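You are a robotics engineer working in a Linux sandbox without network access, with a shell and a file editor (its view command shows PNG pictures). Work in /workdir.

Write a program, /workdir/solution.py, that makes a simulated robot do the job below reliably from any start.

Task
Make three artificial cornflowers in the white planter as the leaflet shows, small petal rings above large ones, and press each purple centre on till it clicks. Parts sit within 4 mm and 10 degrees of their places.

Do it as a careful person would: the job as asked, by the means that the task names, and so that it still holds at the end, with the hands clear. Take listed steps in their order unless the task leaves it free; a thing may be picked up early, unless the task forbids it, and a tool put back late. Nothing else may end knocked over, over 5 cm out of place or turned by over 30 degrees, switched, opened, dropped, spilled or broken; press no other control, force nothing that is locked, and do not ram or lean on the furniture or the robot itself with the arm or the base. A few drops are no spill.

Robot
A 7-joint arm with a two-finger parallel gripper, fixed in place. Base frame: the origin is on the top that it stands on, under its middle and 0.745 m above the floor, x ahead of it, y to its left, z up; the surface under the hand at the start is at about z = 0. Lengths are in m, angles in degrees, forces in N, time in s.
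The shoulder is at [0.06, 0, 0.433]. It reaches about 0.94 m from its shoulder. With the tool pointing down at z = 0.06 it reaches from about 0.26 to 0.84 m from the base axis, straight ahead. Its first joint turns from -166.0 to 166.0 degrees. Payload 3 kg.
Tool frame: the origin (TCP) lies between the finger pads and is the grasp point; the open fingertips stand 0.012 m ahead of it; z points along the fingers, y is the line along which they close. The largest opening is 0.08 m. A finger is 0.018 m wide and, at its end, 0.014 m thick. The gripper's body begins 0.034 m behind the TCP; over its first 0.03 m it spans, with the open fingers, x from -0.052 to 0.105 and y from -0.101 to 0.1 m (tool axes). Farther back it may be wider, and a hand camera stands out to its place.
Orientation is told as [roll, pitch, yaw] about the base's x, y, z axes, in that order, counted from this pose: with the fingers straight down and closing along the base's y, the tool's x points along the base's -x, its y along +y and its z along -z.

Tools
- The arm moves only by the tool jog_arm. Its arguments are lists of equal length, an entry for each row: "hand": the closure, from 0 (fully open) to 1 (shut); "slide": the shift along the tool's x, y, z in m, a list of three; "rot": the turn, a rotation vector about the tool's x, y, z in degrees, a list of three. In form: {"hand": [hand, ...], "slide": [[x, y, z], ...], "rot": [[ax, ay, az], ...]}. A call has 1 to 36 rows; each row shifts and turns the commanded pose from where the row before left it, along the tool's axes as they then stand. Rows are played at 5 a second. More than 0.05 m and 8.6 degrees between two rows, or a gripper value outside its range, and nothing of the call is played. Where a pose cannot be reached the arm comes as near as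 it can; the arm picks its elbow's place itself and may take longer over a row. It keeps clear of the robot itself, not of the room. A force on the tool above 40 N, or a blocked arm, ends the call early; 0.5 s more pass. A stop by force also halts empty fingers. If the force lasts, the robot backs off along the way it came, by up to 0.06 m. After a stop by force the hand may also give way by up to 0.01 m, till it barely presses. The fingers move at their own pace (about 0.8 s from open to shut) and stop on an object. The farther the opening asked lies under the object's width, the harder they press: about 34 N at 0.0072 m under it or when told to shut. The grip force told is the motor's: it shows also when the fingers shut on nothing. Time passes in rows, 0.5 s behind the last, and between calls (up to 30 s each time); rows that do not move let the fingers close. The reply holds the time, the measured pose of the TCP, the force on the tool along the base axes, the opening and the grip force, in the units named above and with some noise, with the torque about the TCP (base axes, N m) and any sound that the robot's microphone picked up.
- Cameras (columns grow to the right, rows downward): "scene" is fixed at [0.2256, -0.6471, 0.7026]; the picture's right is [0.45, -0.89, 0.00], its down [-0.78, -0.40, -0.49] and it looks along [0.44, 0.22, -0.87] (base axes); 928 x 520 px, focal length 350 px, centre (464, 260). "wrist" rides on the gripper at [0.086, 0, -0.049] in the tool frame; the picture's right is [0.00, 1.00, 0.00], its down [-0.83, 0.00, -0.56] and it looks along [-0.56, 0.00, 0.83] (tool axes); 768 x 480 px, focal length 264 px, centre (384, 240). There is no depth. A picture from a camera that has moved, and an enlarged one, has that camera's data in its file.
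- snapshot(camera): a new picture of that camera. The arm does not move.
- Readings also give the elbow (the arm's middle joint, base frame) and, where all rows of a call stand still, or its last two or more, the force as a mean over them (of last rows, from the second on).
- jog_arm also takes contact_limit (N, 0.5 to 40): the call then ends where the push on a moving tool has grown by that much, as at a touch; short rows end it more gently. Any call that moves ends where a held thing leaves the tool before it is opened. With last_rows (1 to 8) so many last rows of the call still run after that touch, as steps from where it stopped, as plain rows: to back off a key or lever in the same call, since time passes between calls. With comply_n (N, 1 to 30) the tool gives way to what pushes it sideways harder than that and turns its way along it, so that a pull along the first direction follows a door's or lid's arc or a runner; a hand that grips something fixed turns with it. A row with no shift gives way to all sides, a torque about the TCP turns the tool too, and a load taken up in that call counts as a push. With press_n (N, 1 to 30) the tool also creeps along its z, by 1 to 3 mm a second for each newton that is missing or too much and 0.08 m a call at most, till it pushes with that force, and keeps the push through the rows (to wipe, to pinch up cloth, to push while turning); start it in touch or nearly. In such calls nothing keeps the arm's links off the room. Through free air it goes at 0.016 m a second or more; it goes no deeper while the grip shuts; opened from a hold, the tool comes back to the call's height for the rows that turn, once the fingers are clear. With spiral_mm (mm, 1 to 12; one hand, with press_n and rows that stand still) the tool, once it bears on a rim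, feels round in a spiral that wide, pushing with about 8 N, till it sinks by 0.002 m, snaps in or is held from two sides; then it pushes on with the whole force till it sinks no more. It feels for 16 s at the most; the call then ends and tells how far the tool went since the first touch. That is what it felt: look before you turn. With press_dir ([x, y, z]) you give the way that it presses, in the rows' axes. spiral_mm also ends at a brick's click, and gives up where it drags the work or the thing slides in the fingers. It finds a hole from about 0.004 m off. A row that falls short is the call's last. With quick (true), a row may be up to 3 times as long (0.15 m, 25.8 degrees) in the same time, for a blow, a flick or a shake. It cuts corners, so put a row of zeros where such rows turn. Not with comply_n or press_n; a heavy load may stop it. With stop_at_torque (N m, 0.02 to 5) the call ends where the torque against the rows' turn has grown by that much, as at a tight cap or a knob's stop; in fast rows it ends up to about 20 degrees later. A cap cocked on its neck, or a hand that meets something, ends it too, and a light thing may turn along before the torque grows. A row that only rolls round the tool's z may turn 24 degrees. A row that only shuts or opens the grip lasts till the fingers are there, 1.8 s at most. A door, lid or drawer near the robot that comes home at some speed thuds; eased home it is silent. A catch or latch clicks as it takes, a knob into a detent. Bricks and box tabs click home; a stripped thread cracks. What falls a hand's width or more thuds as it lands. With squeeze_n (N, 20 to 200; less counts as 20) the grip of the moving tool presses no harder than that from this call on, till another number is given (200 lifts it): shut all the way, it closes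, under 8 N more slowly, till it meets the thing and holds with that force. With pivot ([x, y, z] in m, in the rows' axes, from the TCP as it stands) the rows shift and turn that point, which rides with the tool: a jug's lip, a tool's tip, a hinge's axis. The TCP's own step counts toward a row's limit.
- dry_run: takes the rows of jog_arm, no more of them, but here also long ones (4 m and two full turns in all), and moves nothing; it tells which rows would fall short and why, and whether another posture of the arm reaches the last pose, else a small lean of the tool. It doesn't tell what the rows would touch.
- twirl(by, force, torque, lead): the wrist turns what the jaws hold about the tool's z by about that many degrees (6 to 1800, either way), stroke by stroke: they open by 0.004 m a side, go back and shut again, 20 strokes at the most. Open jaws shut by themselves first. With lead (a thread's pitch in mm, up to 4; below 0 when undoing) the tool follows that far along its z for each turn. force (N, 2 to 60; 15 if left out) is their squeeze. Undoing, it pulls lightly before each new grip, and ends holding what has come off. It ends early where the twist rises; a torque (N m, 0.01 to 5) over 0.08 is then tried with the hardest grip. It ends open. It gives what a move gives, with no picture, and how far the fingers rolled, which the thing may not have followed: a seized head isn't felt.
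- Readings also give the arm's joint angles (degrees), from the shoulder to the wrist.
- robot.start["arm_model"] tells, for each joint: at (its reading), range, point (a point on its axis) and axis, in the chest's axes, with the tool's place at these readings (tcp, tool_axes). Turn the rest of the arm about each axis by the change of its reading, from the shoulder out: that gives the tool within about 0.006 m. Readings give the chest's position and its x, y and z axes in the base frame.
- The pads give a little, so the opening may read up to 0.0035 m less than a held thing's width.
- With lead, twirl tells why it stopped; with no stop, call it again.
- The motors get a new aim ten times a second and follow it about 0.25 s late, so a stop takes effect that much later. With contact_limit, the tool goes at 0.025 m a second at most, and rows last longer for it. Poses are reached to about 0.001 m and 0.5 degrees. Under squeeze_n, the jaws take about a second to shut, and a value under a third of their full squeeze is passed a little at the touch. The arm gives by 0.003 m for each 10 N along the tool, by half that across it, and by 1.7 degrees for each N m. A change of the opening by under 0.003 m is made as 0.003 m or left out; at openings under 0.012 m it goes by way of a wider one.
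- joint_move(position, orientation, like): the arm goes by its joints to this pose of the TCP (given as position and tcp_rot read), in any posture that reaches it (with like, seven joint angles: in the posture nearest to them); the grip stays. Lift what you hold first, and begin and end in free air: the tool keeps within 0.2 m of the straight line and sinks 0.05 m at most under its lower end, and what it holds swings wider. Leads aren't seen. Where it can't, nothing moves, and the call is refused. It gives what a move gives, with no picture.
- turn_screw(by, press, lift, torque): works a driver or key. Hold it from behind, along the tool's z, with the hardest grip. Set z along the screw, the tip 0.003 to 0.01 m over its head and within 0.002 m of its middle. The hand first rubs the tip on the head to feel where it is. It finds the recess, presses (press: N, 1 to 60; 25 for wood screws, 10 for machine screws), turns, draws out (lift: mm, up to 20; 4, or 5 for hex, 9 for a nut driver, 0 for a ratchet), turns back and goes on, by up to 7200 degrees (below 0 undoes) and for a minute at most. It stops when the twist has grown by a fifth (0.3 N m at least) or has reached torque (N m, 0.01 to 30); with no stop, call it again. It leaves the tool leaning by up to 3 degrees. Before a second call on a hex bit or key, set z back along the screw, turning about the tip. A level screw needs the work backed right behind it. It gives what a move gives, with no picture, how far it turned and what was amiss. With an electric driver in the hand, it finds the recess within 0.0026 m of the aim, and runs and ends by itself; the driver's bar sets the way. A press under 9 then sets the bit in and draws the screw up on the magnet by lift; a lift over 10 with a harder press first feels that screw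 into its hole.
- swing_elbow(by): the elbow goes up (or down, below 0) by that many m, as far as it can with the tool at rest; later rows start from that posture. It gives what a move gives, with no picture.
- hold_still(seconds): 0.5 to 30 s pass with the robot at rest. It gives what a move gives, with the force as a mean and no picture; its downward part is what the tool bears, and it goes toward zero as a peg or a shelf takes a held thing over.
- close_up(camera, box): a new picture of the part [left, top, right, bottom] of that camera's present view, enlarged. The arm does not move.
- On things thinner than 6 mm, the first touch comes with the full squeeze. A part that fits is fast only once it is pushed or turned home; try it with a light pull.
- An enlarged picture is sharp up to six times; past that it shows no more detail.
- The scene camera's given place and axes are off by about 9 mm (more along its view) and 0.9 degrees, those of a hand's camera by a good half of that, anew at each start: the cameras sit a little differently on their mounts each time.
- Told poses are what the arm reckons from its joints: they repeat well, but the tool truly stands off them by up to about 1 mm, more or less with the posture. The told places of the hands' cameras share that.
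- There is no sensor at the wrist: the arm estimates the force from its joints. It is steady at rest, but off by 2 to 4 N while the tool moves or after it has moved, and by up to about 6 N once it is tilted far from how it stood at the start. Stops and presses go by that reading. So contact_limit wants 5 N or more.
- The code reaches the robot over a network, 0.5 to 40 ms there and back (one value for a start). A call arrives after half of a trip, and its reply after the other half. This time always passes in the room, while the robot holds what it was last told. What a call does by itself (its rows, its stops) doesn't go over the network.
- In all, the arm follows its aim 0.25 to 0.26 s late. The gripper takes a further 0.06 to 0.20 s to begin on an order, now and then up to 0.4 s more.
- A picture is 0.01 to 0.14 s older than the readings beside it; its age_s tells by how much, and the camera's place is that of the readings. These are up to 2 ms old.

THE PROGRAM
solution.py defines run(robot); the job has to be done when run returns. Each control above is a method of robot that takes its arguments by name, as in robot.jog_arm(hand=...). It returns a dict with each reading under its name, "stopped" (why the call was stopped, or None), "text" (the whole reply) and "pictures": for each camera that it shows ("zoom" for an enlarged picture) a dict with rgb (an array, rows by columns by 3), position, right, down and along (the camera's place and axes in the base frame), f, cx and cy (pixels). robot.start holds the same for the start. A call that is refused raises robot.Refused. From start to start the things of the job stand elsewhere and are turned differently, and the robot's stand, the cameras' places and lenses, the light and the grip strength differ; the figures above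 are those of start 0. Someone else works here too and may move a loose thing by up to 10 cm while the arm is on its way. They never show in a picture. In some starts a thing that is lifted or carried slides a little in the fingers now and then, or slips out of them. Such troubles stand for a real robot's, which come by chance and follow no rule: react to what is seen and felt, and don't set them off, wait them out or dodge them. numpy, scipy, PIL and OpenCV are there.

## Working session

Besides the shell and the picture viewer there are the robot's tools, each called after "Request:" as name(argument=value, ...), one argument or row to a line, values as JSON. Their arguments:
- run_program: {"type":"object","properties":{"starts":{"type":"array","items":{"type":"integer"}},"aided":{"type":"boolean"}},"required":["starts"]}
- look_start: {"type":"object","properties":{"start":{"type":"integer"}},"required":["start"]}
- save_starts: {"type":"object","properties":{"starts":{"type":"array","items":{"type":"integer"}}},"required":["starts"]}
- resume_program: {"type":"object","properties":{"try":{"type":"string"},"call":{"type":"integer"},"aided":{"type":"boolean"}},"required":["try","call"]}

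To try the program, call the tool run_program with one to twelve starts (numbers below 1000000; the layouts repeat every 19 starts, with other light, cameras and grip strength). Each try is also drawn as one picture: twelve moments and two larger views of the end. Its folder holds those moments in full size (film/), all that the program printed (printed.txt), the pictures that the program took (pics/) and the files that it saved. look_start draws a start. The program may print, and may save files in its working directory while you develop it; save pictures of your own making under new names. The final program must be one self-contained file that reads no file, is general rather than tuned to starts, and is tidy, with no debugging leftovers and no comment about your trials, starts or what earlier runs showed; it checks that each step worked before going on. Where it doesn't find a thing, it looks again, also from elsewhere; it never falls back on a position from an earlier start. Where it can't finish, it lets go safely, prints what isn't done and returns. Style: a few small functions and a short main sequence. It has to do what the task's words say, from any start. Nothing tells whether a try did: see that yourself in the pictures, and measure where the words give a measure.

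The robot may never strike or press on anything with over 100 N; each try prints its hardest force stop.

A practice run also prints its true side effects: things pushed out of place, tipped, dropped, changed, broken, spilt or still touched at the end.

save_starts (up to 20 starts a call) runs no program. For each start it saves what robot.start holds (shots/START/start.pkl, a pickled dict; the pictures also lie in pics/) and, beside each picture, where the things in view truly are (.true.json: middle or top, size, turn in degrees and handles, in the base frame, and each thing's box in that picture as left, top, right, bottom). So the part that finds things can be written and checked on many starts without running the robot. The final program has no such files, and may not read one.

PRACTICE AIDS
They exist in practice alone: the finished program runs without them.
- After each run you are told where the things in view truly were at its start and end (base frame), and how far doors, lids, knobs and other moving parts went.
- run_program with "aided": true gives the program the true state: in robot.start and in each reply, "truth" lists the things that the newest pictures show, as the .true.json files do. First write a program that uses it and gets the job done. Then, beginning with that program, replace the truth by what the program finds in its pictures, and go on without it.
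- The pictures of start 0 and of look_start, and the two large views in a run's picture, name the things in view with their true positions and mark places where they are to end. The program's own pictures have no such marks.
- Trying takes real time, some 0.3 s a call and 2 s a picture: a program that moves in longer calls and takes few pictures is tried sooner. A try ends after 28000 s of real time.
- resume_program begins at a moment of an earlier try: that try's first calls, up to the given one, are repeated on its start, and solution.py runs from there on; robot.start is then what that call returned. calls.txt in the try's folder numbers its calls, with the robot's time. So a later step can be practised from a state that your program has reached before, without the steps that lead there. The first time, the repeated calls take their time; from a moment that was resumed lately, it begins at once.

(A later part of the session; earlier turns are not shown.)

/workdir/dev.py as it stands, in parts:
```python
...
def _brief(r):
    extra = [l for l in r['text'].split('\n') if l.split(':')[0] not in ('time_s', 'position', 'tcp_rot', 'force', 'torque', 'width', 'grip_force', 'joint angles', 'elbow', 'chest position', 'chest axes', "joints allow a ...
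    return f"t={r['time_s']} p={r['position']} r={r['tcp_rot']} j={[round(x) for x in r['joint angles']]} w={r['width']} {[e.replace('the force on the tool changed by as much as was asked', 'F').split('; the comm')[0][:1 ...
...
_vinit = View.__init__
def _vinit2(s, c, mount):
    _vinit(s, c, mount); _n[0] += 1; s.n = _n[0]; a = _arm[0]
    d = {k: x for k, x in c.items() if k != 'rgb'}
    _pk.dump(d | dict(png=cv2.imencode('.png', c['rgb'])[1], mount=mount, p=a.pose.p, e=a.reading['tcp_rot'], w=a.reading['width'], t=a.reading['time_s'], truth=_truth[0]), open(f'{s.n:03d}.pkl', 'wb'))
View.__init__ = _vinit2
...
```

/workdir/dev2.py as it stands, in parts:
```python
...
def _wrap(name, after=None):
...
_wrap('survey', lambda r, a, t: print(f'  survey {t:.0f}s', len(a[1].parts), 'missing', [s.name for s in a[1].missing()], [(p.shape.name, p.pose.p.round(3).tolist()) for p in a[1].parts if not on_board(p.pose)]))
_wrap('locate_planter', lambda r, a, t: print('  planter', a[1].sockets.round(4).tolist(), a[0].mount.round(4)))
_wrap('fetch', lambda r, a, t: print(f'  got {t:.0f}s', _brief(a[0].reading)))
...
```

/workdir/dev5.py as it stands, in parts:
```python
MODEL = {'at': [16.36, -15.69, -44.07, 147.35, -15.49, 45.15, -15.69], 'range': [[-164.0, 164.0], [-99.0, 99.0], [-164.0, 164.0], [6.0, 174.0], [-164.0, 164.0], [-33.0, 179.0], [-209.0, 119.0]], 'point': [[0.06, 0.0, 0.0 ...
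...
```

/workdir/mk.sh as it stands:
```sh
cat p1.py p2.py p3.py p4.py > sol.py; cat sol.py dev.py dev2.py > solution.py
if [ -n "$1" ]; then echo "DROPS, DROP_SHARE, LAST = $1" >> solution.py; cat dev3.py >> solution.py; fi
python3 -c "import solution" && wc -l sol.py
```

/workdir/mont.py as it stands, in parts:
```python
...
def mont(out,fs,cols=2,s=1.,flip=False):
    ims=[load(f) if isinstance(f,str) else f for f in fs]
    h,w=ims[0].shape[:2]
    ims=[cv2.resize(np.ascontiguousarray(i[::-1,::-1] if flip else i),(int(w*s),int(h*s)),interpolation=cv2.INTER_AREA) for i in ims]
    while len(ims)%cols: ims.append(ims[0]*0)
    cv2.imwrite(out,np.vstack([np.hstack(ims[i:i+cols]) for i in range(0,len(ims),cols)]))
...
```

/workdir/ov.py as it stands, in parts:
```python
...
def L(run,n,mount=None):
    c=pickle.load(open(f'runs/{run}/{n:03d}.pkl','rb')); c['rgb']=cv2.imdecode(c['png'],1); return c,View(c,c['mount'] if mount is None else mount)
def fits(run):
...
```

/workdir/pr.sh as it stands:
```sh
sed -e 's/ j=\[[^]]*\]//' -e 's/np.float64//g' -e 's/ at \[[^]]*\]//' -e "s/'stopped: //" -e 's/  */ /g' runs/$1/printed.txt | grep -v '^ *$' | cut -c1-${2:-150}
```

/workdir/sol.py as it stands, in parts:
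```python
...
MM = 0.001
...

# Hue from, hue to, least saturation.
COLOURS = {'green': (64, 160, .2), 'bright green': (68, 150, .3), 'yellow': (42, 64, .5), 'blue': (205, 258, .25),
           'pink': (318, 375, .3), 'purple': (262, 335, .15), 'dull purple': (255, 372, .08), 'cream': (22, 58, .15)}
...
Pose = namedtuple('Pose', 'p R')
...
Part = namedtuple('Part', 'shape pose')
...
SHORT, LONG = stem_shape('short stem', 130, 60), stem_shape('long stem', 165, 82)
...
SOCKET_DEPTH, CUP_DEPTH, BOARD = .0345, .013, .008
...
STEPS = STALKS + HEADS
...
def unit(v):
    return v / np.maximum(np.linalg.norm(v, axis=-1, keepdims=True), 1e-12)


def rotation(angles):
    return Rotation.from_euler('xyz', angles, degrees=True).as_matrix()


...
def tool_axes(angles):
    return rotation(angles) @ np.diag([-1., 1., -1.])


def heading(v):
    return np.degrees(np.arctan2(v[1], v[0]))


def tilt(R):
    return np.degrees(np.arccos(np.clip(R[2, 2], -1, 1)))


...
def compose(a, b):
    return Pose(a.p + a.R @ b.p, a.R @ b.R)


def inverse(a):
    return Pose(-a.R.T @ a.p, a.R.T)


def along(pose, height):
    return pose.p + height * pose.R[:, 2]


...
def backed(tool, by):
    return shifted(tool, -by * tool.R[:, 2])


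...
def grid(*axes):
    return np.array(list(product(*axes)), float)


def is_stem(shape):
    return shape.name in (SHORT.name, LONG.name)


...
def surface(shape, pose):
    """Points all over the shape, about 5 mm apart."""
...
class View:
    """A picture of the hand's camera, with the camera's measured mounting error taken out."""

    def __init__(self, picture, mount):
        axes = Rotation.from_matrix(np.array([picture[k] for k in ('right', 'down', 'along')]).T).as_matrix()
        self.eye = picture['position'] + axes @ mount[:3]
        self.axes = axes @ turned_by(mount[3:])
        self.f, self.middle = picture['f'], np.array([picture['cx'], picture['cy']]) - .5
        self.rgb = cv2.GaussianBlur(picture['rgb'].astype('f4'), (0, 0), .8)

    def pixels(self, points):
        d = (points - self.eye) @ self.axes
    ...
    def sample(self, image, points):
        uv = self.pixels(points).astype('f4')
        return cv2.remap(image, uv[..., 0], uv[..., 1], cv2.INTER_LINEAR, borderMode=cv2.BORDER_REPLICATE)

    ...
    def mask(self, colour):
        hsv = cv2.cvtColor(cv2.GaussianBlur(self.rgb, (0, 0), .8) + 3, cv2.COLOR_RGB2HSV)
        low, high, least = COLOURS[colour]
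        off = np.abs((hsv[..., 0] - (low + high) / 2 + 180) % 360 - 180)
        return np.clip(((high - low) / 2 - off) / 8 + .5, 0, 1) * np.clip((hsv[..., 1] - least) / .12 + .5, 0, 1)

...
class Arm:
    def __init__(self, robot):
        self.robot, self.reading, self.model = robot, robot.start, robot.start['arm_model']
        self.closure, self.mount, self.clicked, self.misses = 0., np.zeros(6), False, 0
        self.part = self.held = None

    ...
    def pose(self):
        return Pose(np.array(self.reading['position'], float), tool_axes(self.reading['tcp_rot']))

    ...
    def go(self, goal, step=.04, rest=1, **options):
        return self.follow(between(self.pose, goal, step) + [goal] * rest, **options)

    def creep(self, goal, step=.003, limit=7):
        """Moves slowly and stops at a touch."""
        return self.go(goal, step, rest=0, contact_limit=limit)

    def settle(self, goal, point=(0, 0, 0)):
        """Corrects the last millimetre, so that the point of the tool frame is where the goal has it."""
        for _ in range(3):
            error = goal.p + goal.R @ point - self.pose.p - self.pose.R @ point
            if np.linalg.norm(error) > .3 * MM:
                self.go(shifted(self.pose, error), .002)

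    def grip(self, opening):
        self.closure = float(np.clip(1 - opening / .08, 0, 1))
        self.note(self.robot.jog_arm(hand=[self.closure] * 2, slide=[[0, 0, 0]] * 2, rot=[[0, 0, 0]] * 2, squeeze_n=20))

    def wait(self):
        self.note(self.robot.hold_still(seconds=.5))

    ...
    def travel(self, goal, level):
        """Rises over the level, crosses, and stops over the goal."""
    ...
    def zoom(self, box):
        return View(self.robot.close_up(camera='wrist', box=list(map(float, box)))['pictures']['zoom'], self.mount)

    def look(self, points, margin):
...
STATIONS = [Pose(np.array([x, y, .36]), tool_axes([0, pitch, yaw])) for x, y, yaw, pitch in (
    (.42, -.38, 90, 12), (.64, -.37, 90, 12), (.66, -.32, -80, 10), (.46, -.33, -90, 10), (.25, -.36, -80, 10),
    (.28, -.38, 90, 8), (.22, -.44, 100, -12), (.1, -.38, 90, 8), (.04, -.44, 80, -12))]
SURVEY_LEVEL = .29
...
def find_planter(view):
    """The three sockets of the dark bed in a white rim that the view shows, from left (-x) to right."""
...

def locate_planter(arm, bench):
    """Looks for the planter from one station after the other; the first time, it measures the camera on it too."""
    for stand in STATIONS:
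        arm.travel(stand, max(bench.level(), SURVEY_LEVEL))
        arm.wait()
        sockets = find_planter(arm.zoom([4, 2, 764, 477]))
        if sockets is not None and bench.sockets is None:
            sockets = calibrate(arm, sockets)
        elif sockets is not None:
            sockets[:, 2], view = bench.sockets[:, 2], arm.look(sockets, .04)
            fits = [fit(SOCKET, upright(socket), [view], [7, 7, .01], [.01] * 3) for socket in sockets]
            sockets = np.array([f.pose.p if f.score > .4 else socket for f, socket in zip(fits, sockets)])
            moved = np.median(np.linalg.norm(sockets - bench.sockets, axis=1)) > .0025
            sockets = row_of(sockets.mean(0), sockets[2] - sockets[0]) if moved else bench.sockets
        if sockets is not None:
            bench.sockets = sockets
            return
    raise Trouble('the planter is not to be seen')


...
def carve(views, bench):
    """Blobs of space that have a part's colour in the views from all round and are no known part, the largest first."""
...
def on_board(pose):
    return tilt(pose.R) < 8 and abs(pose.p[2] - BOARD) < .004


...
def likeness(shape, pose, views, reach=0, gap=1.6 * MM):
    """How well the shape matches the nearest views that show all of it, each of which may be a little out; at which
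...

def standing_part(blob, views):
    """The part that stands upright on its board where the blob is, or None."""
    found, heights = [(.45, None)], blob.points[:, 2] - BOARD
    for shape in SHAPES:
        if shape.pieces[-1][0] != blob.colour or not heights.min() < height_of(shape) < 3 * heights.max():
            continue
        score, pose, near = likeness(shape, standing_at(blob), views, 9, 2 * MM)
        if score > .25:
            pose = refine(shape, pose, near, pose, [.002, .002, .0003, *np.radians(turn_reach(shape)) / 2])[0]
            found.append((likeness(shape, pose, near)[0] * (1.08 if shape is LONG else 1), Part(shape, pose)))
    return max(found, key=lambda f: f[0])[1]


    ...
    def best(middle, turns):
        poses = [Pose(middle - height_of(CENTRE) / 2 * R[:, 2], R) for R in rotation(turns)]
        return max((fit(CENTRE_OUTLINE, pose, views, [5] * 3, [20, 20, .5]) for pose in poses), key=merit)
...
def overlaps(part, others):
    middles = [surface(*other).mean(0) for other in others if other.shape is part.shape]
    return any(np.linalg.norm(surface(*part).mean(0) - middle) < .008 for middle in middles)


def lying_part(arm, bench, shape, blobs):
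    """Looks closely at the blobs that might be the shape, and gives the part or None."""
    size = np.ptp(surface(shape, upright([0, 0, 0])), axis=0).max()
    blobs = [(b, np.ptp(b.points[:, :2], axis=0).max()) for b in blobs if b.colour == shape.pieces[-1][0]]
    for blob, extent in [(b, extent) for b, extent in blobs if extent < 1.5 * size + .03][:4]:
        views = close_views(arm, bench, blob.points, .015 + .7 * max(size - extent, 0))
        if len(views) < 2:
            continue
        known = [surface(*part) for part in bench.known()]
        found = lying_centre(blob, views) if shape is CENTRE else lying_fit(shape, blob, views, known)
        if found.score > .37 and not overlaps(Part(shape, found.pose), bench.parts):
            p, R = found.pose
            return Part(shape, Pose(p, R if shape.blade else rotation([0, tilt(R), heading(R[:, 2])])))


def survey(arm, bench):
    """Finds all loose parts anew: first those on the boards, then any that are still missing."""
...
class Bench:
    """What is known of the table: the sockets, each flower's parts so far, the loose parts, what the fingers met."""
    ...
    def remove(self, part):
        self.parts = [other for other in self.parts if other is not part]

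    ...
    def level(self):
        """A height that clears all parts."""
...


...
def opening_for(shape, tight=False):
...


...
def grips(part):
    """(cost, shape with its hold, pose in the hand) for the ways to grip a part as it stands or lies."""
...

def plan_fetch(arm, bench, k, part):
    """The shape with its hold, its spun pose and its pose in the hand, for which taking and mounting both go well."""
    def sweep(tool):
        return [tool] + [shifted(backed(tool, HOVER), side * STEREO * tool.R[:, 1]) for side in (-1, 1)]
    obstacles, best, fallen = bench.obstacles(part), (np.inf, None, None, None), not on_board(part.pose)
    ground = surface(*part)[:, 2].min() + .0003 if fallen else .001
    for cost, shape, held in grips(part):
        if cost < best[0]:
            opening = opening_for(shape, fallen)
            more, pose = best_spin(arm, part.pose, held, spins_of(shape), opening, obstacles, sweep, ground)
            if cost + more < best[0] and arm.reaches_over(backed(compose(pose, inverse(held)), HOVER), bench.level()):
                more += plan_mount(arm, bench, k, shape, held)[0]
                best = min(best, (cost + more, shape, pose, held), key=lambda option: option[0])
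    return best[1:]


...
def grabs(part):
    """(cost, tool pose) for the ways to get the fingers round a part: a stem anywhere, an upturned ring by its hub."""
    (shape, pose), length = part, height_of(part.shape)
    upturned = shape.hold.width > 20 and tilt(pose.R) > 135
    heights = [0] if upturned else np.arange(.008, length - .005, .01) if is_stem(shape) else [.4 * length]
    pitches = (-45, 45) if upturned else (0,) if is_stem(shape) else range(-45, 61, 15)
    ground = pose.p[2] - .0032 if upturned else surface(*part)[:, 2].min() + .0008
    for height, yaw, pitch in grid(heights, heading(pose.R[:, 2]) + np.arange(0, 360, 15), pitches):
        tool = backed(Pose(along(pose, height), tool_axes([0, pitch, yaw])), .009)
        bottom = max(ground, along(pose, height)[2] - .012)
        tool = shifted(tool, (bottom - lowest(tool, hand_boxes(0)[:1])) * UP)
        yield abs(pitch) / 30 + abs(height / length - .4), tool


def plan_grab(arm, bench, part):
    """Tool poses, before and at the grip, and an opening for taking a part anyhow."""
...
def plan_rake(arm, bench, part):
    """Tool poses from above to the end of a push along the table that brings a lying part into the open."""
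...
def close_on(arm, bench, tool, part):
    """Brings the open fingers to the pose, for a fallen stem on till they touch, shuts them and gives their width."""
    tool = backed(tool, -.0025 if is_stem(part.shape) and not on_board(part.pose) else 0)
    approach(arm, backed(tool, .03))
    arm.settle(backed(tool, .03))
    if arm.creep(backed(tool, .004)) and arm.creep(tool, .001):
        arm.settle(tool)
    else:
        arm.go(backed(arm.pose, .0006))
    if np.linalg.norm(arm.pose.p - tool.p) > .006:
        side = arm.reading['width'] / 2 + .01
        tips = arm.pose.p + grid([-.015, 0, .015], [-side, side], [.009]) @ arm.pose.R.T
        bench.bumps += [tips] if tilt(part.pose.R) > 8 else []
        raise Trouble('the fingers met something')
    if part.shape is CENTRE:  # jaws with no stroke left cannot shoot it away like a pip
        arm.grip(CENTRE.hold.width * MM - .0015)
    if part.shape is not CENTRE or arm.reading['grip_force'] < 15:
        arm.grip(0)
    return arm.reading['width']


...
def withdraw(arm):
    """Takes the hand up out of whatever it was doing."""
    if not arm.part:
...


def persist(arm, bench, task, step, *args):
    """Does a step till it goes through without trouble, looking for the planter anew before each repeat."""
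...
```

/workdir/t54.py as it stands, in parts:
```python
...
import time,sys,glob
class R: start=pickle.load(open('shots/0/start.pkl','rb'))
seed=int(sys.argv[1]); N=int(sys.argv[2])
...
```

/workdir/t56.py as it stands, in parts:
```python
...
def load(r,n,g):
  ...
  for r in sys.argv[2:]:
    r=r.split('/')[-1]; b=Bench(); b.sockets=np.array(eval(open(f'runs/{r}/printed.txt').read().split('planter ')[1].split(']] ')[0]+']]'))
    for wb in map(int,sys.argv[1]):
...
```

```bash
cd /workdir; python3 - <<'E'
def sub(f,a,b):
    s=open(f).read(); assert s.count(a)==1,(f,a,s.count(a)); open(f,'w').write(s.replace(a,b))
sub('p1.py','''    """A picture of the hand's camera, with the camera's measured mounting error taken out."""

    def __init__(self, picture, mount):''','''    """A picture of the hand's camera, with the camera's measured mounting error and colour cast taken out."""

    def __init__(self, picture, mount, gains):''')
sub('p1.py',"cv2.GaussianBlur(picture['rgb'].astype('f4'), (0, 0), .8)","cv2.GaussianBlur(np.minimum(picture['rgb'] * gains, 255).astype('f4'), (0, 0), .8)")
sub('p1.py',"# Hue from, hue to, least saturation.\n","TABLE_GREY = np.array([1, 1, .96])\n# Hue from, hue to, least saturation.\n")
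sub('p2.py',"        self.closure, self.mount, self.clicked, self.misses = 0., np.zeros(6), False, 0\n","        self.closure, self.clicked, self.misses = 0., False, 0\n        self.mount, self.gains = np.zeros(6), np.ones(3)\n")
sub('p2.py',"        return View(self.robot.close_up(camera='wrist', box=list(map(float, box)))['pictures']['zoom'], self.mount)\n",
"        picture = self.robot.close_up(camera='wrist', box=list(map(float, box)))['pictures']['zoom']\n        return View(picture, self.mount, self.gains)\n")
sub('p3.py','''def locate_planter(arm, bench):
    """Looks for the planter from one station after the other; the first time, it measures the camera on it too."""
    for stand in STATIONS:
        arm.travel(stand, max(bench.level(), SURVEY_LEVEL))
        arm.wait()
        sockets = find_planter(arm.zoom([4, 2, 764, 477]))
''','''def balance_colours(arm, view):
    """Measures the colour cast on the bare table top in front."""
    bare = grid(np.arange(.33, .53, .01), np.arange(-.56, -.46, .01), [0])
    gains = arm.gains * TABLE_GREY / (np.median(view.sample(view.rgb, bare[None])[0], 0) + 1)
    arm.gains = np.minimum(gains / gains.min(), 1.5)


def locate_planter(arm, bench):
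    """Looks for the planter from one station after the other; the first time, it measures the camera on it too."""
    for stand in STATIONS:
        arm.travel(stand, max(bench.level(), SURVEY_LEVEL))
        arm.wait()
        view = arm.zoom([4, 2, 764, 477])
        if bench.sockets is None and stand is STATIONS[0]:
            balance_colours(arm, view)
        sockets = find_planter(view)
''')
sub('p3.py','''def standing_part(blob, views):''','''def right_size(shape, pose, views):
    """False for a ring of the same colour but the other size: only a large one has petals 22 mm from its axis."""
    colour, circle = shape.pieces[-1][0], rotation(grid([0], [0], range(0, 360, 10))) @ [.0225, 0, .011] @ pose.R.T
    share = np.mean([view.sample(view.mask(colour), pose.p + circle[None]) for view in views])
    return colour not in ('blue', 'yellow') or (share > .33) == (shape.hold.width > 45)


def standing_part(blob, views):''')
sub('p3.py',"        if score > .25:\n","        if score > .25 and right_size(shape, pose, near):\n")
sub('p3.py',"        if found.score > .37 and not overlaps(Part(shape, found.pose), bench.parts):\n            p, R = found.pose\n            return Part(shape, Pose(p, R if shape.blade else rotation([0, tilt(R), heading(R[:, 2])])))\n",
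"        p, R = found.pose\n        part = Part(shape, Pose(p, R if shape.blade else rotation([0, tilt(R), heading(R[:, 2])])))\n        if found.score > .37 and right_size(*part, views) and not overlaps(part, bench.parts):\n            return part\n")
sub('p4.py','''def plan_fetch(arm, bench, k, part):''','''def ground_at(part, height):
    """How low the fingers may go at that height of a fallen part; under a stem there may be the edge of a board."""
    low = surface(*part)[:, 2].min()
    return max(low, min(along(part.pose, height)[2] - .0035, BOARD)) if is_stem(part.shape) else low


def plan_fetch(arm, bench, k, part):''')
sub('p4.py','''    ground = surface(*part)[:, 2].min() + .0003 if fallen else .001
    for cost, shape, held in grips(part):
        if cost < best[0]:
            opening = opening_for(shape, fallen)
''','''    for cost, shape, held in grips(part):
        if cost < best[0]:
            opening = opening_for(shape, fallen)
            ground = ground_at(part, shape.hold.height * MM) + .0003 if fallen else .001
''')
sub('p4.py','''    ground = pose.p[2] - .0032 if upturned else surface(*part)[:, 2].min() + .0008
    for height, yaw, pitch in grid(heights, heading(pose.R[:, 2]) + np.arange(0, 360, 15), pitches):
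        tool = backed(Pose(along(pose, height), tool_axes([0, pitch, yaw])), .009)
''','''    for height, yaw, pitch in grid(heights, heading(pose.R[:, 2]) + np.arange(0, 360, 15), pitches):
        ground = pose.p[2] - .0032 if upturned else ground_at(part, height) + .0008
        tool = backed(Pose(along(pose, height), tool_axes([0, pitch, yaw])), .009)
''')
sub('p4.py','''    if arm.creep(backed(tool, .004)) and arm.creep(tool, .001):
        arm.settle(tool)
    else:
        arm.go(backed(arm.pose, .0006))
''','''    if not (arm.creep(backed(tool, .004)) and arm.creep(tool, .001)):
        arm.go(backed(arm.pose, .0006))
    elif tilt(part.pose.R) > 8:  # falling short here means resting on the table
        arm.go(backed(arm.pose, max((tool.p - arm.pose.p) @ tool.R[:, 2], 0)))
    else:
        arm.settle(tool)
''')
sub('dev.py',"def _vinit2(s, c, mount):\n    _vinit(s, c, mount);","def _vinit2(s, c, mount, gains):\n    _vinit(s, c, mount, gains);")
sub('dev.py',"mount=mount,","mount=mount, gains=gains,")
sub('ov.py',"View(c,c['mount'] if mount is None else mount)","View(c,c['mount'] if mount is None else mount,c.get('gains',np.ones(3)))")
E
grep -n "planter'" dev*.py | head -2; sed -i "s/a\[0\].mount.round(4)))/a[0].mount.round(4), a[0].gains.round(2)))/" dev.py dev2.py; bash mk.sh; awk 'length>120' sol.py; grep -n -E "fit stem tip|survey|lying|DEV" runs/036_start91/printed.txt | cut -c1-150 | sed -n 8,22p
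```

```text
dev2.py:34:_wrap('locate_planter', lambda r, a, t: print('  planter', a[1].sockets.round(4).tolist(), a[0].mount.round(4)))
1471 sol.py
18:  survey 31s 17 missing [] [('long stem', [0.476, -0.423, 0.004])]
25:  fit stem tip [96, 97] at [ 0.4252 -0.3537  0.1846] d=[-0.1 -0.2 -0.8] tilt=0.1 s=0.93 c=1.00
29:  DEV drop at t=454.2 p=[0.3213, -0.3051, 0.1939] r=[-0.3, -34.8, 123.9] j=[-58, 19, 7, 130, 1, 65, -175] w=0.0053 
32:  fit stem tip [102, 103] at [ 0.5257 -0.3557  0.1525] d=[8.9 6.8 2.1] tilt=1.0 s=0.03 c=0.00
33:  survey 15s 15 missing ['short stem'] []
39:  fit stem tip [129, 130] at [ 0.516  -0.3625  0.1498] d=[-0.8 -0.  -0.6] tilt=0.5 s=0.85 c=0.78
43:  fit stem tip [133, 134] at [ 0.3321 -0.3535  0.1478] d=[-1.6 -8.9 -2.6] tilt=3.8 s=0.17 c=0.15
44:  lying 17s short stem 316 [153, 154, 155, 156, 157, 158] mid=[ 0.3206 -0.3781  0.0597] tilt=87 s=0.76 true []
45:  survey 32s 15 missing [] [('short stem', [0.322, -0.313, 0.056])]
48:  DEV drop at t=715.9 p=[0.3192, -0.4341, 0.094] r=[0.0, 0.8, 89.0] j=[-59, 33, 0, 133, -2, 13, -147] w=0.0045 
51:  fit stem tip [163, 164] at [ 0.3318 -0.3543  0.1472] d=[-1.9 -9.7 -3.2] tilt=0.8 s=0.13 c=0.02
52:  lying 17s short stem 276 [183, 184, 185, 186, 187, 188] mid=[ 0.2734 -0.4453  0.0054] tilt=91 s=0.83 true []
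53:  survey 31s 15 missing [] [('short stem', [0.26, -0.382, 0.006])]
59:  fit stem tip [196, 197] at [ 0.3334 -0.3435  0.1499] d=[-0.3  1.1 -0.5] tilt=0.4 s=0.90 c=0.91
```

```bash
cd /workdir; cat > t59.py <<'E'
from t56 import *
r='036_start91'; b=Bench(); b.sockets=np.array(eval(open(f'runs/{r}/printed.txt').read().split('planter ')[1].split(']] ')[0]+']]'))
def sv(views):
    b.parts = [part for part in b.parts if on_board(part.pose) and likeness(*part, views)[0] > .45]
    for blob in carve(views,b):
        if all(np.linalg.norm(surface(*p)-np.median(blob.points,0),axis=1).min()>.016 for p in b.parts):
            b.parts+=filter(None,[standing_part(blob,views)])
    print(len(b.parts),[(x.colour,len(x.points),np.median(x.points,0).round(3).tolist(),np.ptp(x.points,axis=0).round(3).tolist()) for x in carve(views,b)])
sv([L(r,n)[1] for n in range(9,27)]); b.stacks[1].append(LONG)
sv([L(r,n)[1] for n in range(104,122)]); b.stacks[2].append(SHORT)
sv([L(r,n)[1] for n in range(135,153)])
ims=[]
for n in (104,105,110,135,136,141):
    c,v=L(r,n); im=cv2.resize(c['rgb'][::-1,::-1,::-1],(426,266)).copy(); cv2.putText(im,str(n),(3,15),0,.5,(0,0,255)); ims.append(im)
mont('v/a.png',ims,3)
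E
python3 t59.py
```

```text
17 [('yellow', 4382, [0.863, -0.248, 0.092], [0.072, 0.09, 0.15])]
15 [('yellow', 3304, [0.863, -0.248, 0.086], [0.069, 0.09, 0.15])]
14 [('yellow', 2942, [0.863, -0.248, 0.083], [0.069, 0.09, 0.15]), ('green', 316, [0.32, -0.359, 0.059], [0.009, 0.126, 0.018])]
```

View /workdir/v/a.png

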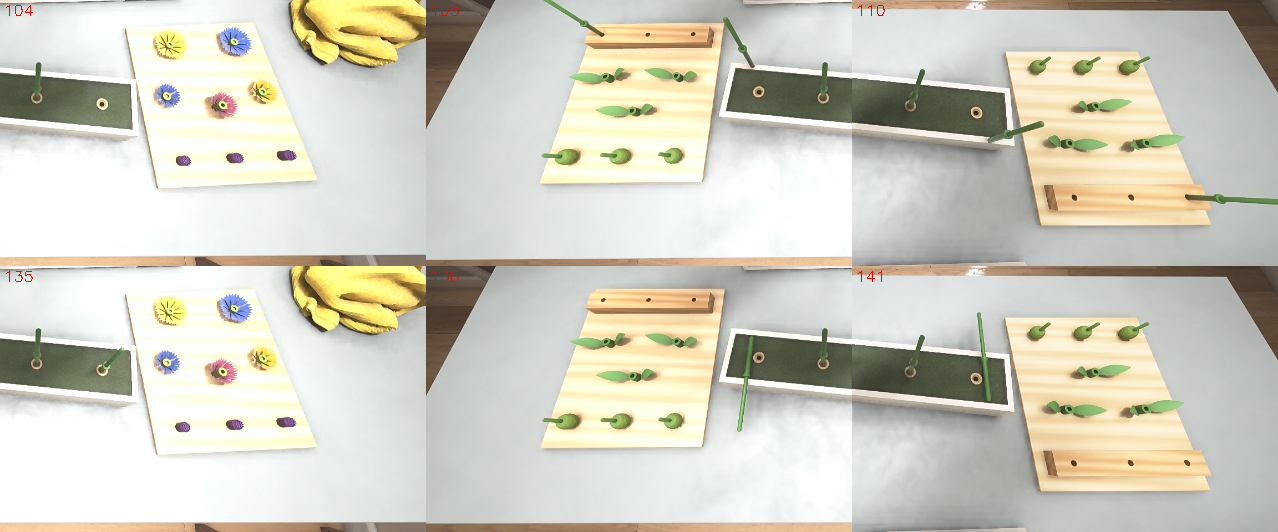

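```bash
cd /workdir; cat > t60.py <<'E'
from t56 import *
import time
class R: start=pickle.load(open('shots/0/start.pkl','rb'))
arm=Arm(R)
for r,k,sh,foot,mid,st in (('036_start95',2,SHORT,(.3725,-.3559,.0027),(.3088,-.3672,.0069),[(1,LONG)]),('035_start83',0,SHORT,(.312,-.415,.005),(.3742,-.3967,.0052),[(1,LONG),(2,SHORT)]),('035_start87',1,LONG,(.45,-.421,.004),(.3675,-.4172,.0054),[])):
    b=Bench(); b.sockets=np.array(eval(open(f'runs/{r}/printed.txt').read().split('planter ')[1].split(']] ')[0]+']]'))
    views=[L(r,n)[1] for n in range(9,27)]
    for blob in carve(views,b):
        if all(np.linalg.norm(surface(*p)-np.median(blob.points,0),axis=1).min()>.016 for p in b.parts): b.parts+=filter(None,[standing_part(blob,views)])
    for kk,s in st+[(None,sh)]:
        b.remove(min([p for p in b.parts if p.shape is s],key=lambda p: np.linalg.norm(p.pose.p-b.sockets[1])))
        if kk is not None: b.stacks[kk].append(s)
    z=unit(np.subtract(mid,foot)); pt=Part(sh,Pose(np.array(foot),rotation([0,np.degrees(np.arccos(z[2])),heading(z)]))); b.parts.append(pt); t=time.time()
    g,pose,held=plan_fetch(arm,b,k,pt); print(r,'fetch',g and (g.hold,compose(pose,inverse(held)).p.round(4),compose(pose,inverse(held)).R[:,2].round(2)),round(time.time()-t))
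    try: (h,tool),o=plan_grab(arm,b,pt); print(' grab',tool.p.round(4),round(heading(tool.R[:,1])-heading(z)),round(o,3),round(time.time()-t))
    except Trouble as e: print(' no grab',round(time.time()-t))
    try: w=plan_rake(arm,b,pt); print(' rake',w[-2].p.round(3),w[-1].p.round(3),w[-1].R[:,2].round(2),w[-1].R[:,1].round(2),round(time.time()-t))
    except Trouble as e: print(' no rake')
E
python3 t60.py
```

```text
036_start95 fetch (Hold(height=np.float64(120.0), width=5.2, ahead=0, pitch=-35, out=0, turn=(0, 0, 0)), array([ 0.2546, -0.3768,  0.0202]), array([ 0.,  0., -1.])) 1
 grab [ 0.2663 -0.3746  0.019 ] 285 0.02 2
 rake [ 0.305 -0.349  0.017] [ 0.325 -0.461  0.017] [ 0.17  0.47 -0.87] [ 0.94 -0.34  0.  ] 6
035_start83 fetch None 1
 no grab 2
 rake [ 0.342 -0.398  0.017] [ 0.374 -0.507  0.017] [-0.2   0.68 -0.71] [ 0.96  0.28 -0.  ] 6
035_start87 fetch None 1
 no grab 3
 rake [ 0.368 -0.404  0.017] [ 0.363 -0.508  0.017] [ 0.02  0.5  -0.87] [ 1.   -0.05 -0.  ] 11
```

```bash
cd /workdir; cp sol.py solution.py; mkdir -p bak2; cp p[1-4].py bak2/
```

```text
(no output)
```

Request:
run_program(
  starts=[83,87],
)

```text
start 83: the program ran to its end; ended at 1507 s after 1012 calls; force stops 0; side effects: none; picture: runs/037_start83/film.png
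truly, at the start (base frame, m): flower planter middle [0.432, -0.325, 0.029], turned -1.0 degrees; short flower stem middle [0.149, -0.218, 0.073], turned 1.0 degrees; leaf pair middle [0.094, -0.289, 0.024], turned 9.0 degrees; flower cup middle [0.076, -0.409, 0.033], turned 1.0 degrees; large blue petal ring middle [0.766, -0.252, 0.015], turned 0.0 degrees; small blue petal ring middle [0.629, -0.34, 0.016], turned 0.0 degrees; long flower stem middle [0.222, -0.22, 0.091], turned 1.0 degrees; leaf pair middle [0.206, -0.288, 0.024], turned -5.0 degrees; flower cup middle [0.151, -0.408, 0.033], turned 1.0 degrees; large yellow petal ring middle [0.656, -0.252, 0.015], turned 0.0 degrees; small yellow petal ring middle [0.781, -0.34, 0.016], turned 0.0 degrees; short flower stem middle [0.074, -0.219, 0.073], turned 1.0 degrees; leaf pair middle [0.151, -0.343, 0.024], turned 4.0 degrees; flower cup middle [0.226, -0.407, 0.033], turned 1.0 degrees; pink bud ring middle [0.705, -0.36, 0.02], turned 0.0 degrees; flower centre middle [0.63, -0.435, 0.017], turned 0.0 degrees
truly, at the end (base frame, m): flower planter middle [0.432, -0.325, 0.029], turned -1.0 degrees; short flower stem middle [0.524, -0.326, 0.085], turned 44.0 degrees; leaf pair middle [0.523, -0.327, 0.096], turned 34.0 degrees; flower cup middle [0.524, -0.326, 0.162], turned 75.0 degrees; large blue petal ring middle [0.34, -0.324, 0.168], turned -68.0 degrees; small blue petal ring middle [0.34, -0.323, 0.178], turned 150.0 degrees; long flower stem middle [0.432, -0.324, 0.103], turned 10.0 degrees; leaf pair middle [0.34, -0.323, 0.096], turned 25.0 degrees; flower cup middle [0.432, -0.324, 0.197], turned 38.0 degrees; large yellow petal ring middle [0.432, -0.325, 0.203], turned -74.0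 degrees; small yellow petal ring middle [0.432, -0.324, 0.213], turned -4.0 degrees; short flower stem middle [0.34, -0.323, 0.085], turned -20.0 degrees; leaf pair middle [0.432, -0.324, 0.118], turned -15.0 degrees; flower cup middle [0.34, -0.323, 0.162], turned 16.0 degrees; pink bud ring middle [0.524, -0.326, 0.173], turned 28.0 degrees; flower centre middle [0.34, -0.323, 0.188], turned 5.0 degrees
Checking flower 1: a flower was leaning.
Checking flower 1: a flower was leaning.
Checking flower 3: a flower was leaning.
Flower 1 is complete.
Flower 2 is complete.
Flower 3 is complete.

start 87: the program ran to its end; ended at 1843 s after 1179 calls; force stops 0; side effects: none; picture: runs/037_start87/film.png
truly, at the start (base frame, m): flower planter middle [0.425, -0.323, 0.029], turned 2.0 degrees; short flower stem middle [0.146, -0.26, 0.073], turned 0.0 degrees; leaf pair middle [0.09, -0.33, 0.024], turned 8.0 degrees; flower cup middle [0.071, -0.45, 0.033], turned 0.0 degrees; large blue petal ring middle [0.766, -0.252, 0.015], turned 0.0 degrees; small blue petal ring middle [0.629, -0.34, 0.016], turned 0.0 degrees; long flower stem middle [0.218, -0.262, 0.091], turned 0.0 degrees; leaf pair middle [0.202, -0.33, 0.024], turned -6.0 degrees; flower cup middle [0.146, -0.45, 0.033], turned 0.0 degrees; large yellow petal ring middle [0.656, -0.252, 0.015], turned 0.0 degrees; small yellow petal ring middle [0.781, -0.34, 0.016], turned 0.0 degrees; short flower stem middle [0.071, -0.26, 0.073], turned 0.0 degrees; leaf pair middle [0.146, -0.385, 0.024], turned 3.0 degrees; flower cup middle [0.221, -0.45, 0.033], turned 0.0 degrees; pink bud ring middle [0.705, -0.36, 0.02], turned 0.0 degrees; flower centre middle [0.63, -0.435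, 0.017], turned 0.0 degrees
truly, at the end (base frame, m): flower planter middle [0.425, -0.323, 0.029], turned 2.0 degrees; short flower stem middle [0.517, -0.319, 0.085], turned 29.0 degrees; leaf pair middle [0.517, -0.319, 0.096], turned 37.0 degrees; flower cup middle [0.517, -0.319, 0.162], turned 75.0 degrees; large blue petal ring middle [0.332, -0.327, 0.168], turned -93.0 degrees; small blue petal ring middle [0.332, -0.326, 0.178], turned 126.0 degrees; long flower stem middle [0.425, -0.323, 0.103], turned 29.0 degrees; leaf pair middle [0.332, -0.327, 0.096], turned 27.0 degrees; flower cup middle [0.425, -0.323, 0.197], turned 39.0 degrees; large yellow petal ring middle [0.425, -0.324, 0.203], turned -75.0 degrees; small yellow petal ring middle [0.425, -0.324, 0.213], turned -18.0 degrees; short flower stem middle [0.332, -0.327, 0.085], turned -27.0 degrees; leaf pair middle [0.425, -0.324, 0.118], turned -13.0 degrees; flower cup middle [0.332, -0.327, 0.162], turned 18.0 degrees; pink bud ring middle [0.518, -0.319, 0.173], turned 24.0 degrees; flower centre middle [0.332, -0.326, 0.188], turned -22.0 degrees
Adding the leaf pair to flower 2: the leaf pair did not go on.
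Checking flower 1: a flower was leaning.
Checking flower 3: a flower was leaning.
Flower 1 is complete.
Flower 2 is complete.
Flower 3 is complete.
```

```bash
cd /workdir; for s in 83 87; do echo "## $s"; cat runs/037_start$s/printed.txt; done
```

```text
## 83
Checking flower 1: a flower was leaning.
Checking flower 1: a flower was leaning.
Checking flower 3: a flower was leaning.
Flower 1 is complete.
Flower 2 is complete.
Flower 3 is complete.
## 87
Adding the leaf pair to flower 2: the leaf pair did not go on.
Checking flower 1: a flower was leaning.
Checking flower 3: a flower was leaning.
Flower 1 is complete.
Flower 2 is complete.
Flower 3 is complete.
```

View /workdir/runs/037_start87/film.png

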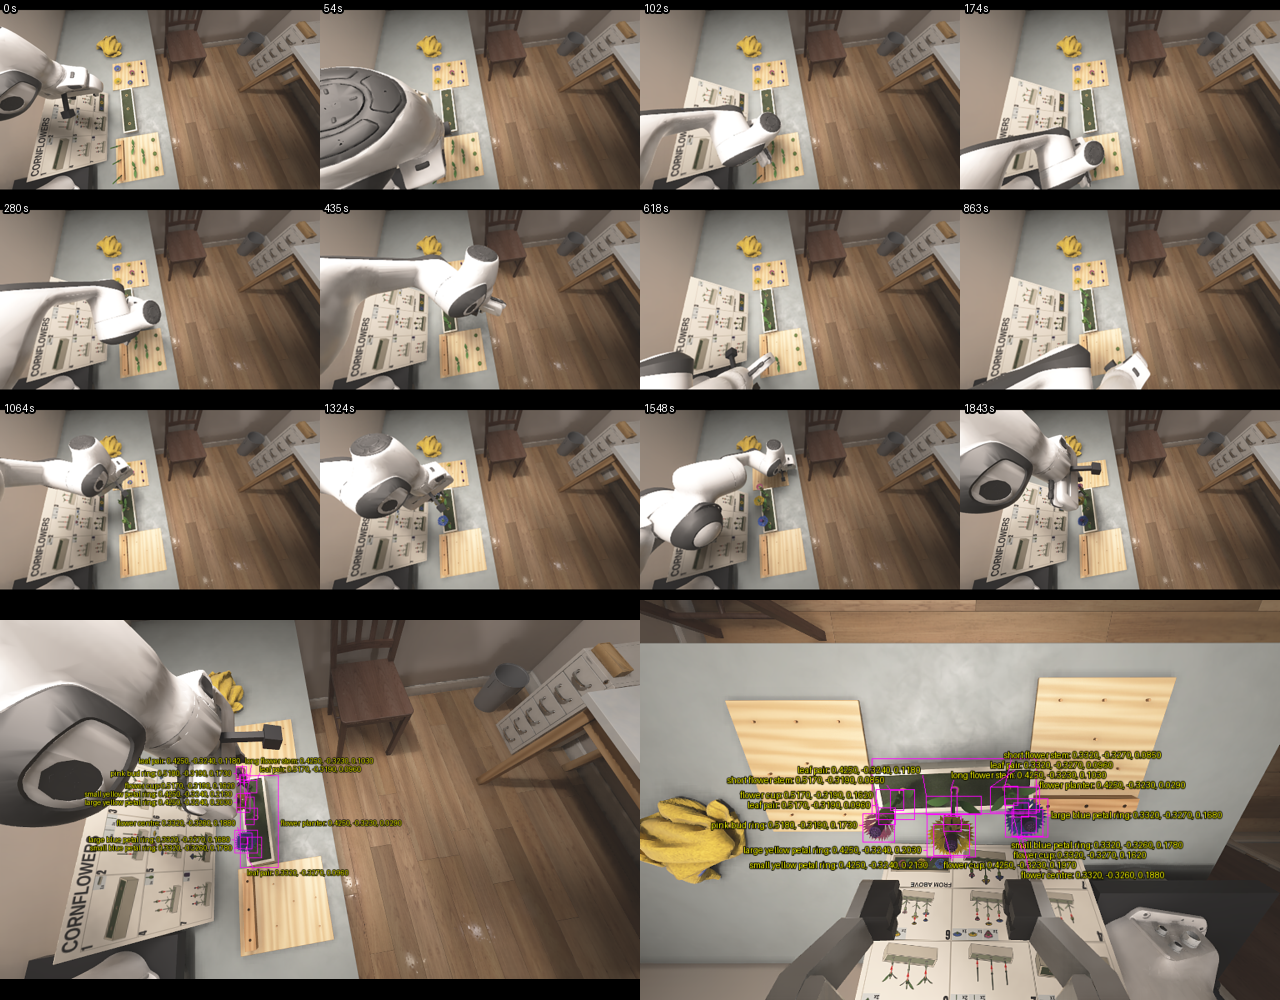

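```bash
cd /workdir; cat mk5.sh; cut -c1-200 dev5.py; cut -c1-200 s69.txt; grep -E " 12[4-9]\.[0-9] s| 13[0-3]\.[0-9] s" runs/035_start87/calls.txt; grep -E " 26[3-9]\.[0-9] s| 27[0-3]\.[0-9] s" runs/035_start83/calls.txt; grep -E " 31[4-9]\.[0-9] s| 32[0-4]\.[0-9] s" runs/036_start95/calls.txt
```

```text
cat p1.py p2.py p3.py p4.py > sol.py; cat sol.py dev.py dev2.py > solution.py; echo "$1" >> solution.py; cat dev5.py >> solution.py; python3 -c "import solution"
MODEL = {'at': [16.36, -15.69, -44.07, 147.35, -15.49, 45.15, -15.69], 'range': [[-164.0, 164.0], [-99.0, 99.0], [-164.0, 164.0], [6.0, 174.0], [-164.0, 164.0], [-33.0, 179.0], [-209.0, 119.0]], 'poin
def _run(robot):
    robot.start.setdefault('arm_model', MODEL)
    arm, bench = Arm(robot), Bench()
    arm.mount = np.array(MOUNT); bench.sockets = np.array(SOCKETS)
    for k, shape in STEPS[:-1]: bench.stacks[k].append(shape)
    part = Part(CENTRE, upright(AT)); arm.closure = 1 - arm.reading['width'] / .08
    print(_brief(arm.reading))
    held = compose(inverse(arm.pose), part.pose); held = Pose(held.p, holding(CENTRE.hold, arm.reading['tcp_rot'][1], .0055).R)
    _step[0] = 15
    arm.grip(.012); lift(arm, bench, part, CENTRE, held, UP)
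    if persist(arm, bench, 'Adding the centre', add_part, 2, CENTRE):
        persist(arm, bench, 'Checking', straighten, 2)
    persist(arm, bench, 'Clearing the hand', leave); report(bench)
_low_way = low_way
def low_way(arm, bench, goal):
    way = _low_way(arm, bench, goal)
    if SPOTS:
        x, y, yaw = SPOTS.pop(0)
        tools = [Pose(np.array([x, y, .05]), tool_axes([0, pitch, yaw])) for pitch in (-40, -20, 0, 20, 40)]
        tool = min((t for t in tools if arm.joints_for(t) is not None), key=lambda t: abs(tilt(t.R @ arm.held.R) - 90))
        arm.travel(tool, bench.level()); arm.go(tool, .02)
        print('  DEV drop at', _brief(arm.reading), 'tilt', round(tilt(arm.pose.R @ arm.held.R))); arm.part = None; arm.grip(arm.reading['width'] + .02)
        raise Trouble('dev drop')
    return way
AT=[0.7797,-0.4367,0.0089]; SOCKETS=[[0.3393, -0.3811, 0.0548], [0.4247, -0.3468, 0.0548], [0.51, -0.3124, 0.0548]]; MOUNT=[-0.001,-0.0032,-0.0022,0.0015,-0.0024,0.0026]
85 124.2 s jog_arm
86 124.2 s close_up
87 125.8 s jog_arm
88 126.9 s jog_arm
89 129.4 s jog_arm
90 131.8 s joint_move
91 132.8 s hold_still
92 132.9 s close_up
93 133.6 s close_up
170 264.1 s jog_arm
171 265.4 s jog_arm
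172 268.0 s jog_arm
173 268.8 s jog_arm
174 270.6 s joint_move
175 271.6 s hold_still
176 271.7 s close_up
177 272.5 s close_up
178 273.9 s joint_move
209 314.7 s jog_arm
210 316.0 s jog_arm
211 317.1 s jog_arm
212 319.8 s jog_arm
213 320.7 s jog_arm
214 322.6 s joint_move
215 323.6 s hold_still
216 323.6 s close_up
217 324.2 s close_up
```

```bash
cd /workdir; head -1 dev5.py > dev6.py; cat >> dev6.py <<'E'
CASES = {171: ([[0.3411, -0.3227, 0.0549], [0.4331, -0.3245, 0.0549], [0.5251, -0.3263, 0.0549]], [0.0019, 0.0008, 0.0073, 0.0077, -0.0053, 0.007], 2),
         88: ([[0.3332, -0.3273, 0.0544], [0.4252, -0.3235, 0.0544], [0.5171, -0.3198, 0.0544]], [0.0033, -0.0022, 0.0018, 0.0018, 0.0032, 0.0018], 0),
         211: ([[0.3343, -0.28, 0.0547], [0.417, -0.3204, 0.0547], [0.4996, -0.3608, 0.0547]], [-0.004, -0.0022, -0.0052, -0.0083, 0.0009, -0.0055], 1)}
_wrap('plan_rake', lambda r, a, t: print('  rake', r[-2].p.round(3), r[-1].p.round(3), r[-1].R[:, 2].round(2)))
_wrap('close_on', lambda r, a, t: print('  closed', _brief(a[0].reading), a[0].reading['force']))
ATTEMPTS = 5
def _run(robot):
    robot.start.setdefault('arm_model', MODEL)
    arm, bench = Arm(robot), Bench(); print(_brief(arm.reading)); x = arm.pose.p[0]
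    sockets, mount, done = CASES[171 if x < .35 else 211 if x < .43 else 88]
    arm.mount = np.array(mount); bench.sockets = np.array(sockets); arm.closure = 1 - arm.reading['width'] / .08
    for k, shape in STEPS[:done]: bench.stacks[k].append(shape)
    arm.grip(.03); withdraw(arm); survey(arm, bench); k, shape = STEPS[done]
    persist(arm, bench, 'Adding the stem', add_part, k, shape)
E
cat sol.py dev.py dev2.py dev6.py > solution.py; python3 -c "import solution"
```

```text
(no output)
```

Request:
resume_program(
  try="035_start83",
  call=171,
)

```text
start 83: the program ran to its end; ended at 875 s after 351 calls; force stops 0; side effects: none; picture: runs/038_start83/film.png
truly, at the start (base frame, m): flower planter middle [0.432, -0.325, 0.029], turned -1.0 degrees; short flower stem middle [0.149, -0.218, 0.073], turned 1.0 degrees; leaf pair middle [0.094, -0.289, 0.024], turned 9.0 degrees; flower cup middle [0.076, -0.409, 0.033], turned 1.0 degrees; large blue petal ring middle [0.766, -0.252, 0.015], turned 0.0 degrees; small blue petal ring middle [0.629, -0.34, 0.016], turned 0.0 degrees; long flower stem middle [0.222, -0.22, 0.091], turned 1.0 degrees; leaf pair middle [0.206, -0.288, 0.024], turned -5.0 degrees; flower cup middle [0.151, -0.408, 0.033], turned 1.0 degrees; large yellow petal ring middle [0.656, -0.252, 0.015], turned 0.0 degrees; small yellow petal ring middle [0.781, -0.34, 0.016], turned 0.0 degrees; short flower stem middle [0.074, -0.219, 0.073], turned 1.0 degrees; leaf pair middle [0.151, -0.343, 0.024], turned 4.0 degrees; flower cup middle [0.226, -0.407, 0.033], turned 1.0 degrees; pink bud ring middle [0.705, -0.36, 0.02], turned 0.0 degrees; flower centre middle [0.63, -0.435, 0.017], turned 0.0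 degrees
truly, at the end (base frame, m): flower planter middle [0.432, -0.325, 0.029], turned -1.0 degrees; short flower stem middle [0.524, -0.326, 0.085], turned 44.0 degrees; leaf pair middle [0.094, -0.289, 0.024], turned 8.0 degrees; flower cup middle [0.076, -0.409, 0.033], turned 0.0 degrees; large blue petal ring middle [0.766, -0.252, 0.015], turned 0.0 degrees; small blue petal ring middle [0.629, -0.34, 0.016], turned 0.0 degrees; long flower stem middle [0.432, -0.325, 0.103], turned 13.0 degrees; leaf pair middle [0.206, -0.288, 0.024], turned -6.0 degrees; flower cup middle [0.151, -0.408, 0.033], turned 0.0 degrees; large yellow petal ring middle [0.656, -0.252, 0.015], turned 0.0 degrees; small yellow petal ring middle [0.781, -0.34, 0.016], turned 0.0 degrees; short flower stem middle [0.34, -0.323, 0.085], turned -107.0 degrees; leaf pair middle [0.151, -0.343, 0.024], turned 3.0 degrees; flower cup middle [0.226, -0.408, 0.033], turned 0.0 degrees; pink bud ring middle [0.705, -0.36, 0.02], turned 0.0 degrees; flower centre middle [0.63, -0.435, 0.017], turned 0.0 degrees
] d=[-1.4 -7.  -1.4] tilt=0.7 s=0.03 c=0.01
  lying 17s short stem 322 [103, 104, 105, 106, 107, 108] mid=[ 0.4322 -0.523   0.0057] tilt=90 s=0.78 true []
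  survey 32s 15 missing [] [('short stem', [0.377, -0.489, 0.006])]
  fit short stem [109, 110] at [ 0.3768 -0.4893  0.0056] d=[-0.3  0.4  0.2] tilt=89.9 s=0.57 c=0.56
  closed t=818.8 p=[0.4792, -0.5519, 0.0134] r=[0.0, 0.5, 148.5] j=[-58, 65, 6, 81, -9, 34, -196] w=0.0042  [0.1, -1.6, 0.4]
  got 2s t=820.9 p=[0.479, -0.5517, 0.043] r=[0.0, 0.5, 148.5] j=[-58, 61, 6, 84, -10, 35, -196] w=0.0042 
  fit socket [112, 113] at [ 0.3409 -0.3229  0.0554] d=[-0.2 -0.2  0.5] tilt=0.0 s=0.96 c=0.93
   ! t=860.8 p=[0.3417, -0.3296, 0.1415] r=[-109.4, 89.5, 159.6] j=[-64, 62, -1, 85, 31, 119, 16] w=0.0042 ['stopped in row 28: F']
  put 3s t=866.0 p=[0.3418, -0.3548, 0.1414] r=[-105.4, 89.4, 163.2] j=[-65, 66, -1, 78, 31, 122, 18] w=0.0172 
  fit stem tip [116, 117] at [ 0.3407 -0.3225  0.1497] d=[-0.4  0.2 -0.7] tilt=0.6 s=0.91 c=0.94
mem 358
```

```bash
cd /workdir; bash pr.sh 038_start83 190 | grep -v planter
```

```text
t=265.4 p=[0.3036, -0.4256, 0.2648] r=[0.4, -34.9, 73.9] w=0.0205 
 lying 17s short stem 320 [19, 20, 21, 22, 23, 24] mid=[ 0.3742 -0.3968 0.0057] tilt=91 s=0.77 true []
 survey 36s 15 missing [] [('short stem', [0.312, -0.415, 0.007])]
== 0 short stem t=341.0
 rake [ 0.342 -0.398 0.017] [ 0.374 -0.507 0.017] [-0.2 0.68 -0.71]
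 ! t=384.2 p=[0.3464, -0.4122, 0.0181] r=[0.0, 45.2, -73.5] w=0.0 ['stopped in row 10: F']
Adding the stem: the short stem lay awkwardly and had to be moved.
 fit stem tip [27, 28] d=[-2.4 -7.1 -0.9] tilt=0.6 s=0.05 c=0.01
 lying 17s short stem 322 [47, 48, 49, 50, 51, 52] mid=[ 0.378 -0.4066 0.0054] tilt=91 s=0.81 true []
 survey 32s 15 missing [] [('short stem', [0.316, -0.428, 0.006])]
 rake [ 0.373 -0.391 0.017] [ 0.406 -0.49 0.017] [ 0.1 0.49 -0.87]
 ! t=524.3 p=[0.3914, -0.4451, 0.0178] r=[-0.1, 29.8, -101.0] w=0.0 ['stopped in row 30: F']
Adding the stem: the short stem lay awkwardly and had to be moved.
 fit stem tip [55, 56] d=[-1.5 7.2 1.4] tilt=1.1 s=0.00 c=0.00
 lying 16s short stem 332 [75, 76, 77, 78, 79, 80] mid=[ 0.3941 -0.4566 0.0056] tilt=91 s=0.80 true []
 survey 31s 15 missing [] [('short stem', [0.33, -0.468, 0.006])]
 grab [ 0.341 -0.469 0.016] [ 0. 0. -1.] 0.031
 closed t=662.2 p=[0.3416, -0.4692, 0.0135] r=[-0.1, 0.2, 55.1] w=0.0051 [0.5, -2.1, 1.6]
 set down t=686.9 p=[0.3799, -0.4992, 0.0397] r=[-0.4, 0.0, -30.2] w=0.0299 
Adding the stem: the short stem lay awkwardly and had to be moved.
 fit stem tip [83, 84] d=[-1.4 -7. -1.4] tilt=0.7 s=0.03 c=0.01
 lying 17s short stem 322 [103, 104, 105, 106, 107, 108] mid=[ 0.4322 -0.523 0.0057] tilt=90 s=0.78 true []
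 survey 32s 15 missing [] [('short stem', [0.377, -0.489, 0.006])]
 fit short stem [109, 110] d=[-0.3 0.4 0.2] tilt=89.9 s=0.57 c=0.56
 closed t=818.8 p=[0.4792, -0.5519, 0.0134] r=[0.0, 0.5, 148.5] w=0.0042 [0.1, -1.6, 0.4]
 got 2s t=820.9 p=[0.479, -0.5517, 0.043] r=[0.0, 0.5, 148.5] w=0.0042 
 fit socket [112, 113] d=[-0.2 -0.2 0.5] tilt=0.0 s=0.96 c=0.93
 ! t=860.8 p=[0.3417, -0.3296, 0.1415] r=[-109.4, 89.5, 159.6] w=0.0042 ['stopped in row 28: F']
 put 3s t=866.0 p=[0.3418, -0.3548, 0.1414] r=[-105.4, 89.4, 163.2] w=0.0172 
 fit stem tip [116, 117] d=[-0.4 0.2 -0.7] tilt=0.6 s=0.91 c=0.94
mem 358
```

```bash
cd /workdir; bash mk.sh; cp sol.py solution.py; python3 -m pyflakes solution.py 2>&1 | head; awk 'length>120' solution.py; grep -n -E "open\(|pickle|truth|DEV|start[0-9]" solution.py; grep -n "print(" solution.py; md5sum solution.py
```

```text
1471 sol.py
python3.13: No module named pyflakes
1446:            print(f'{task}: {trouble}.')
1447:    print(f'Not done: {task}.')
1461:        print(f'Flower {k + 1} still lacks: {", ".join(lacking)}.' if lacking else f'Flower {k + 1} is complete.')
73452a706874ff992785c91345c1cd7b  solution.py
```

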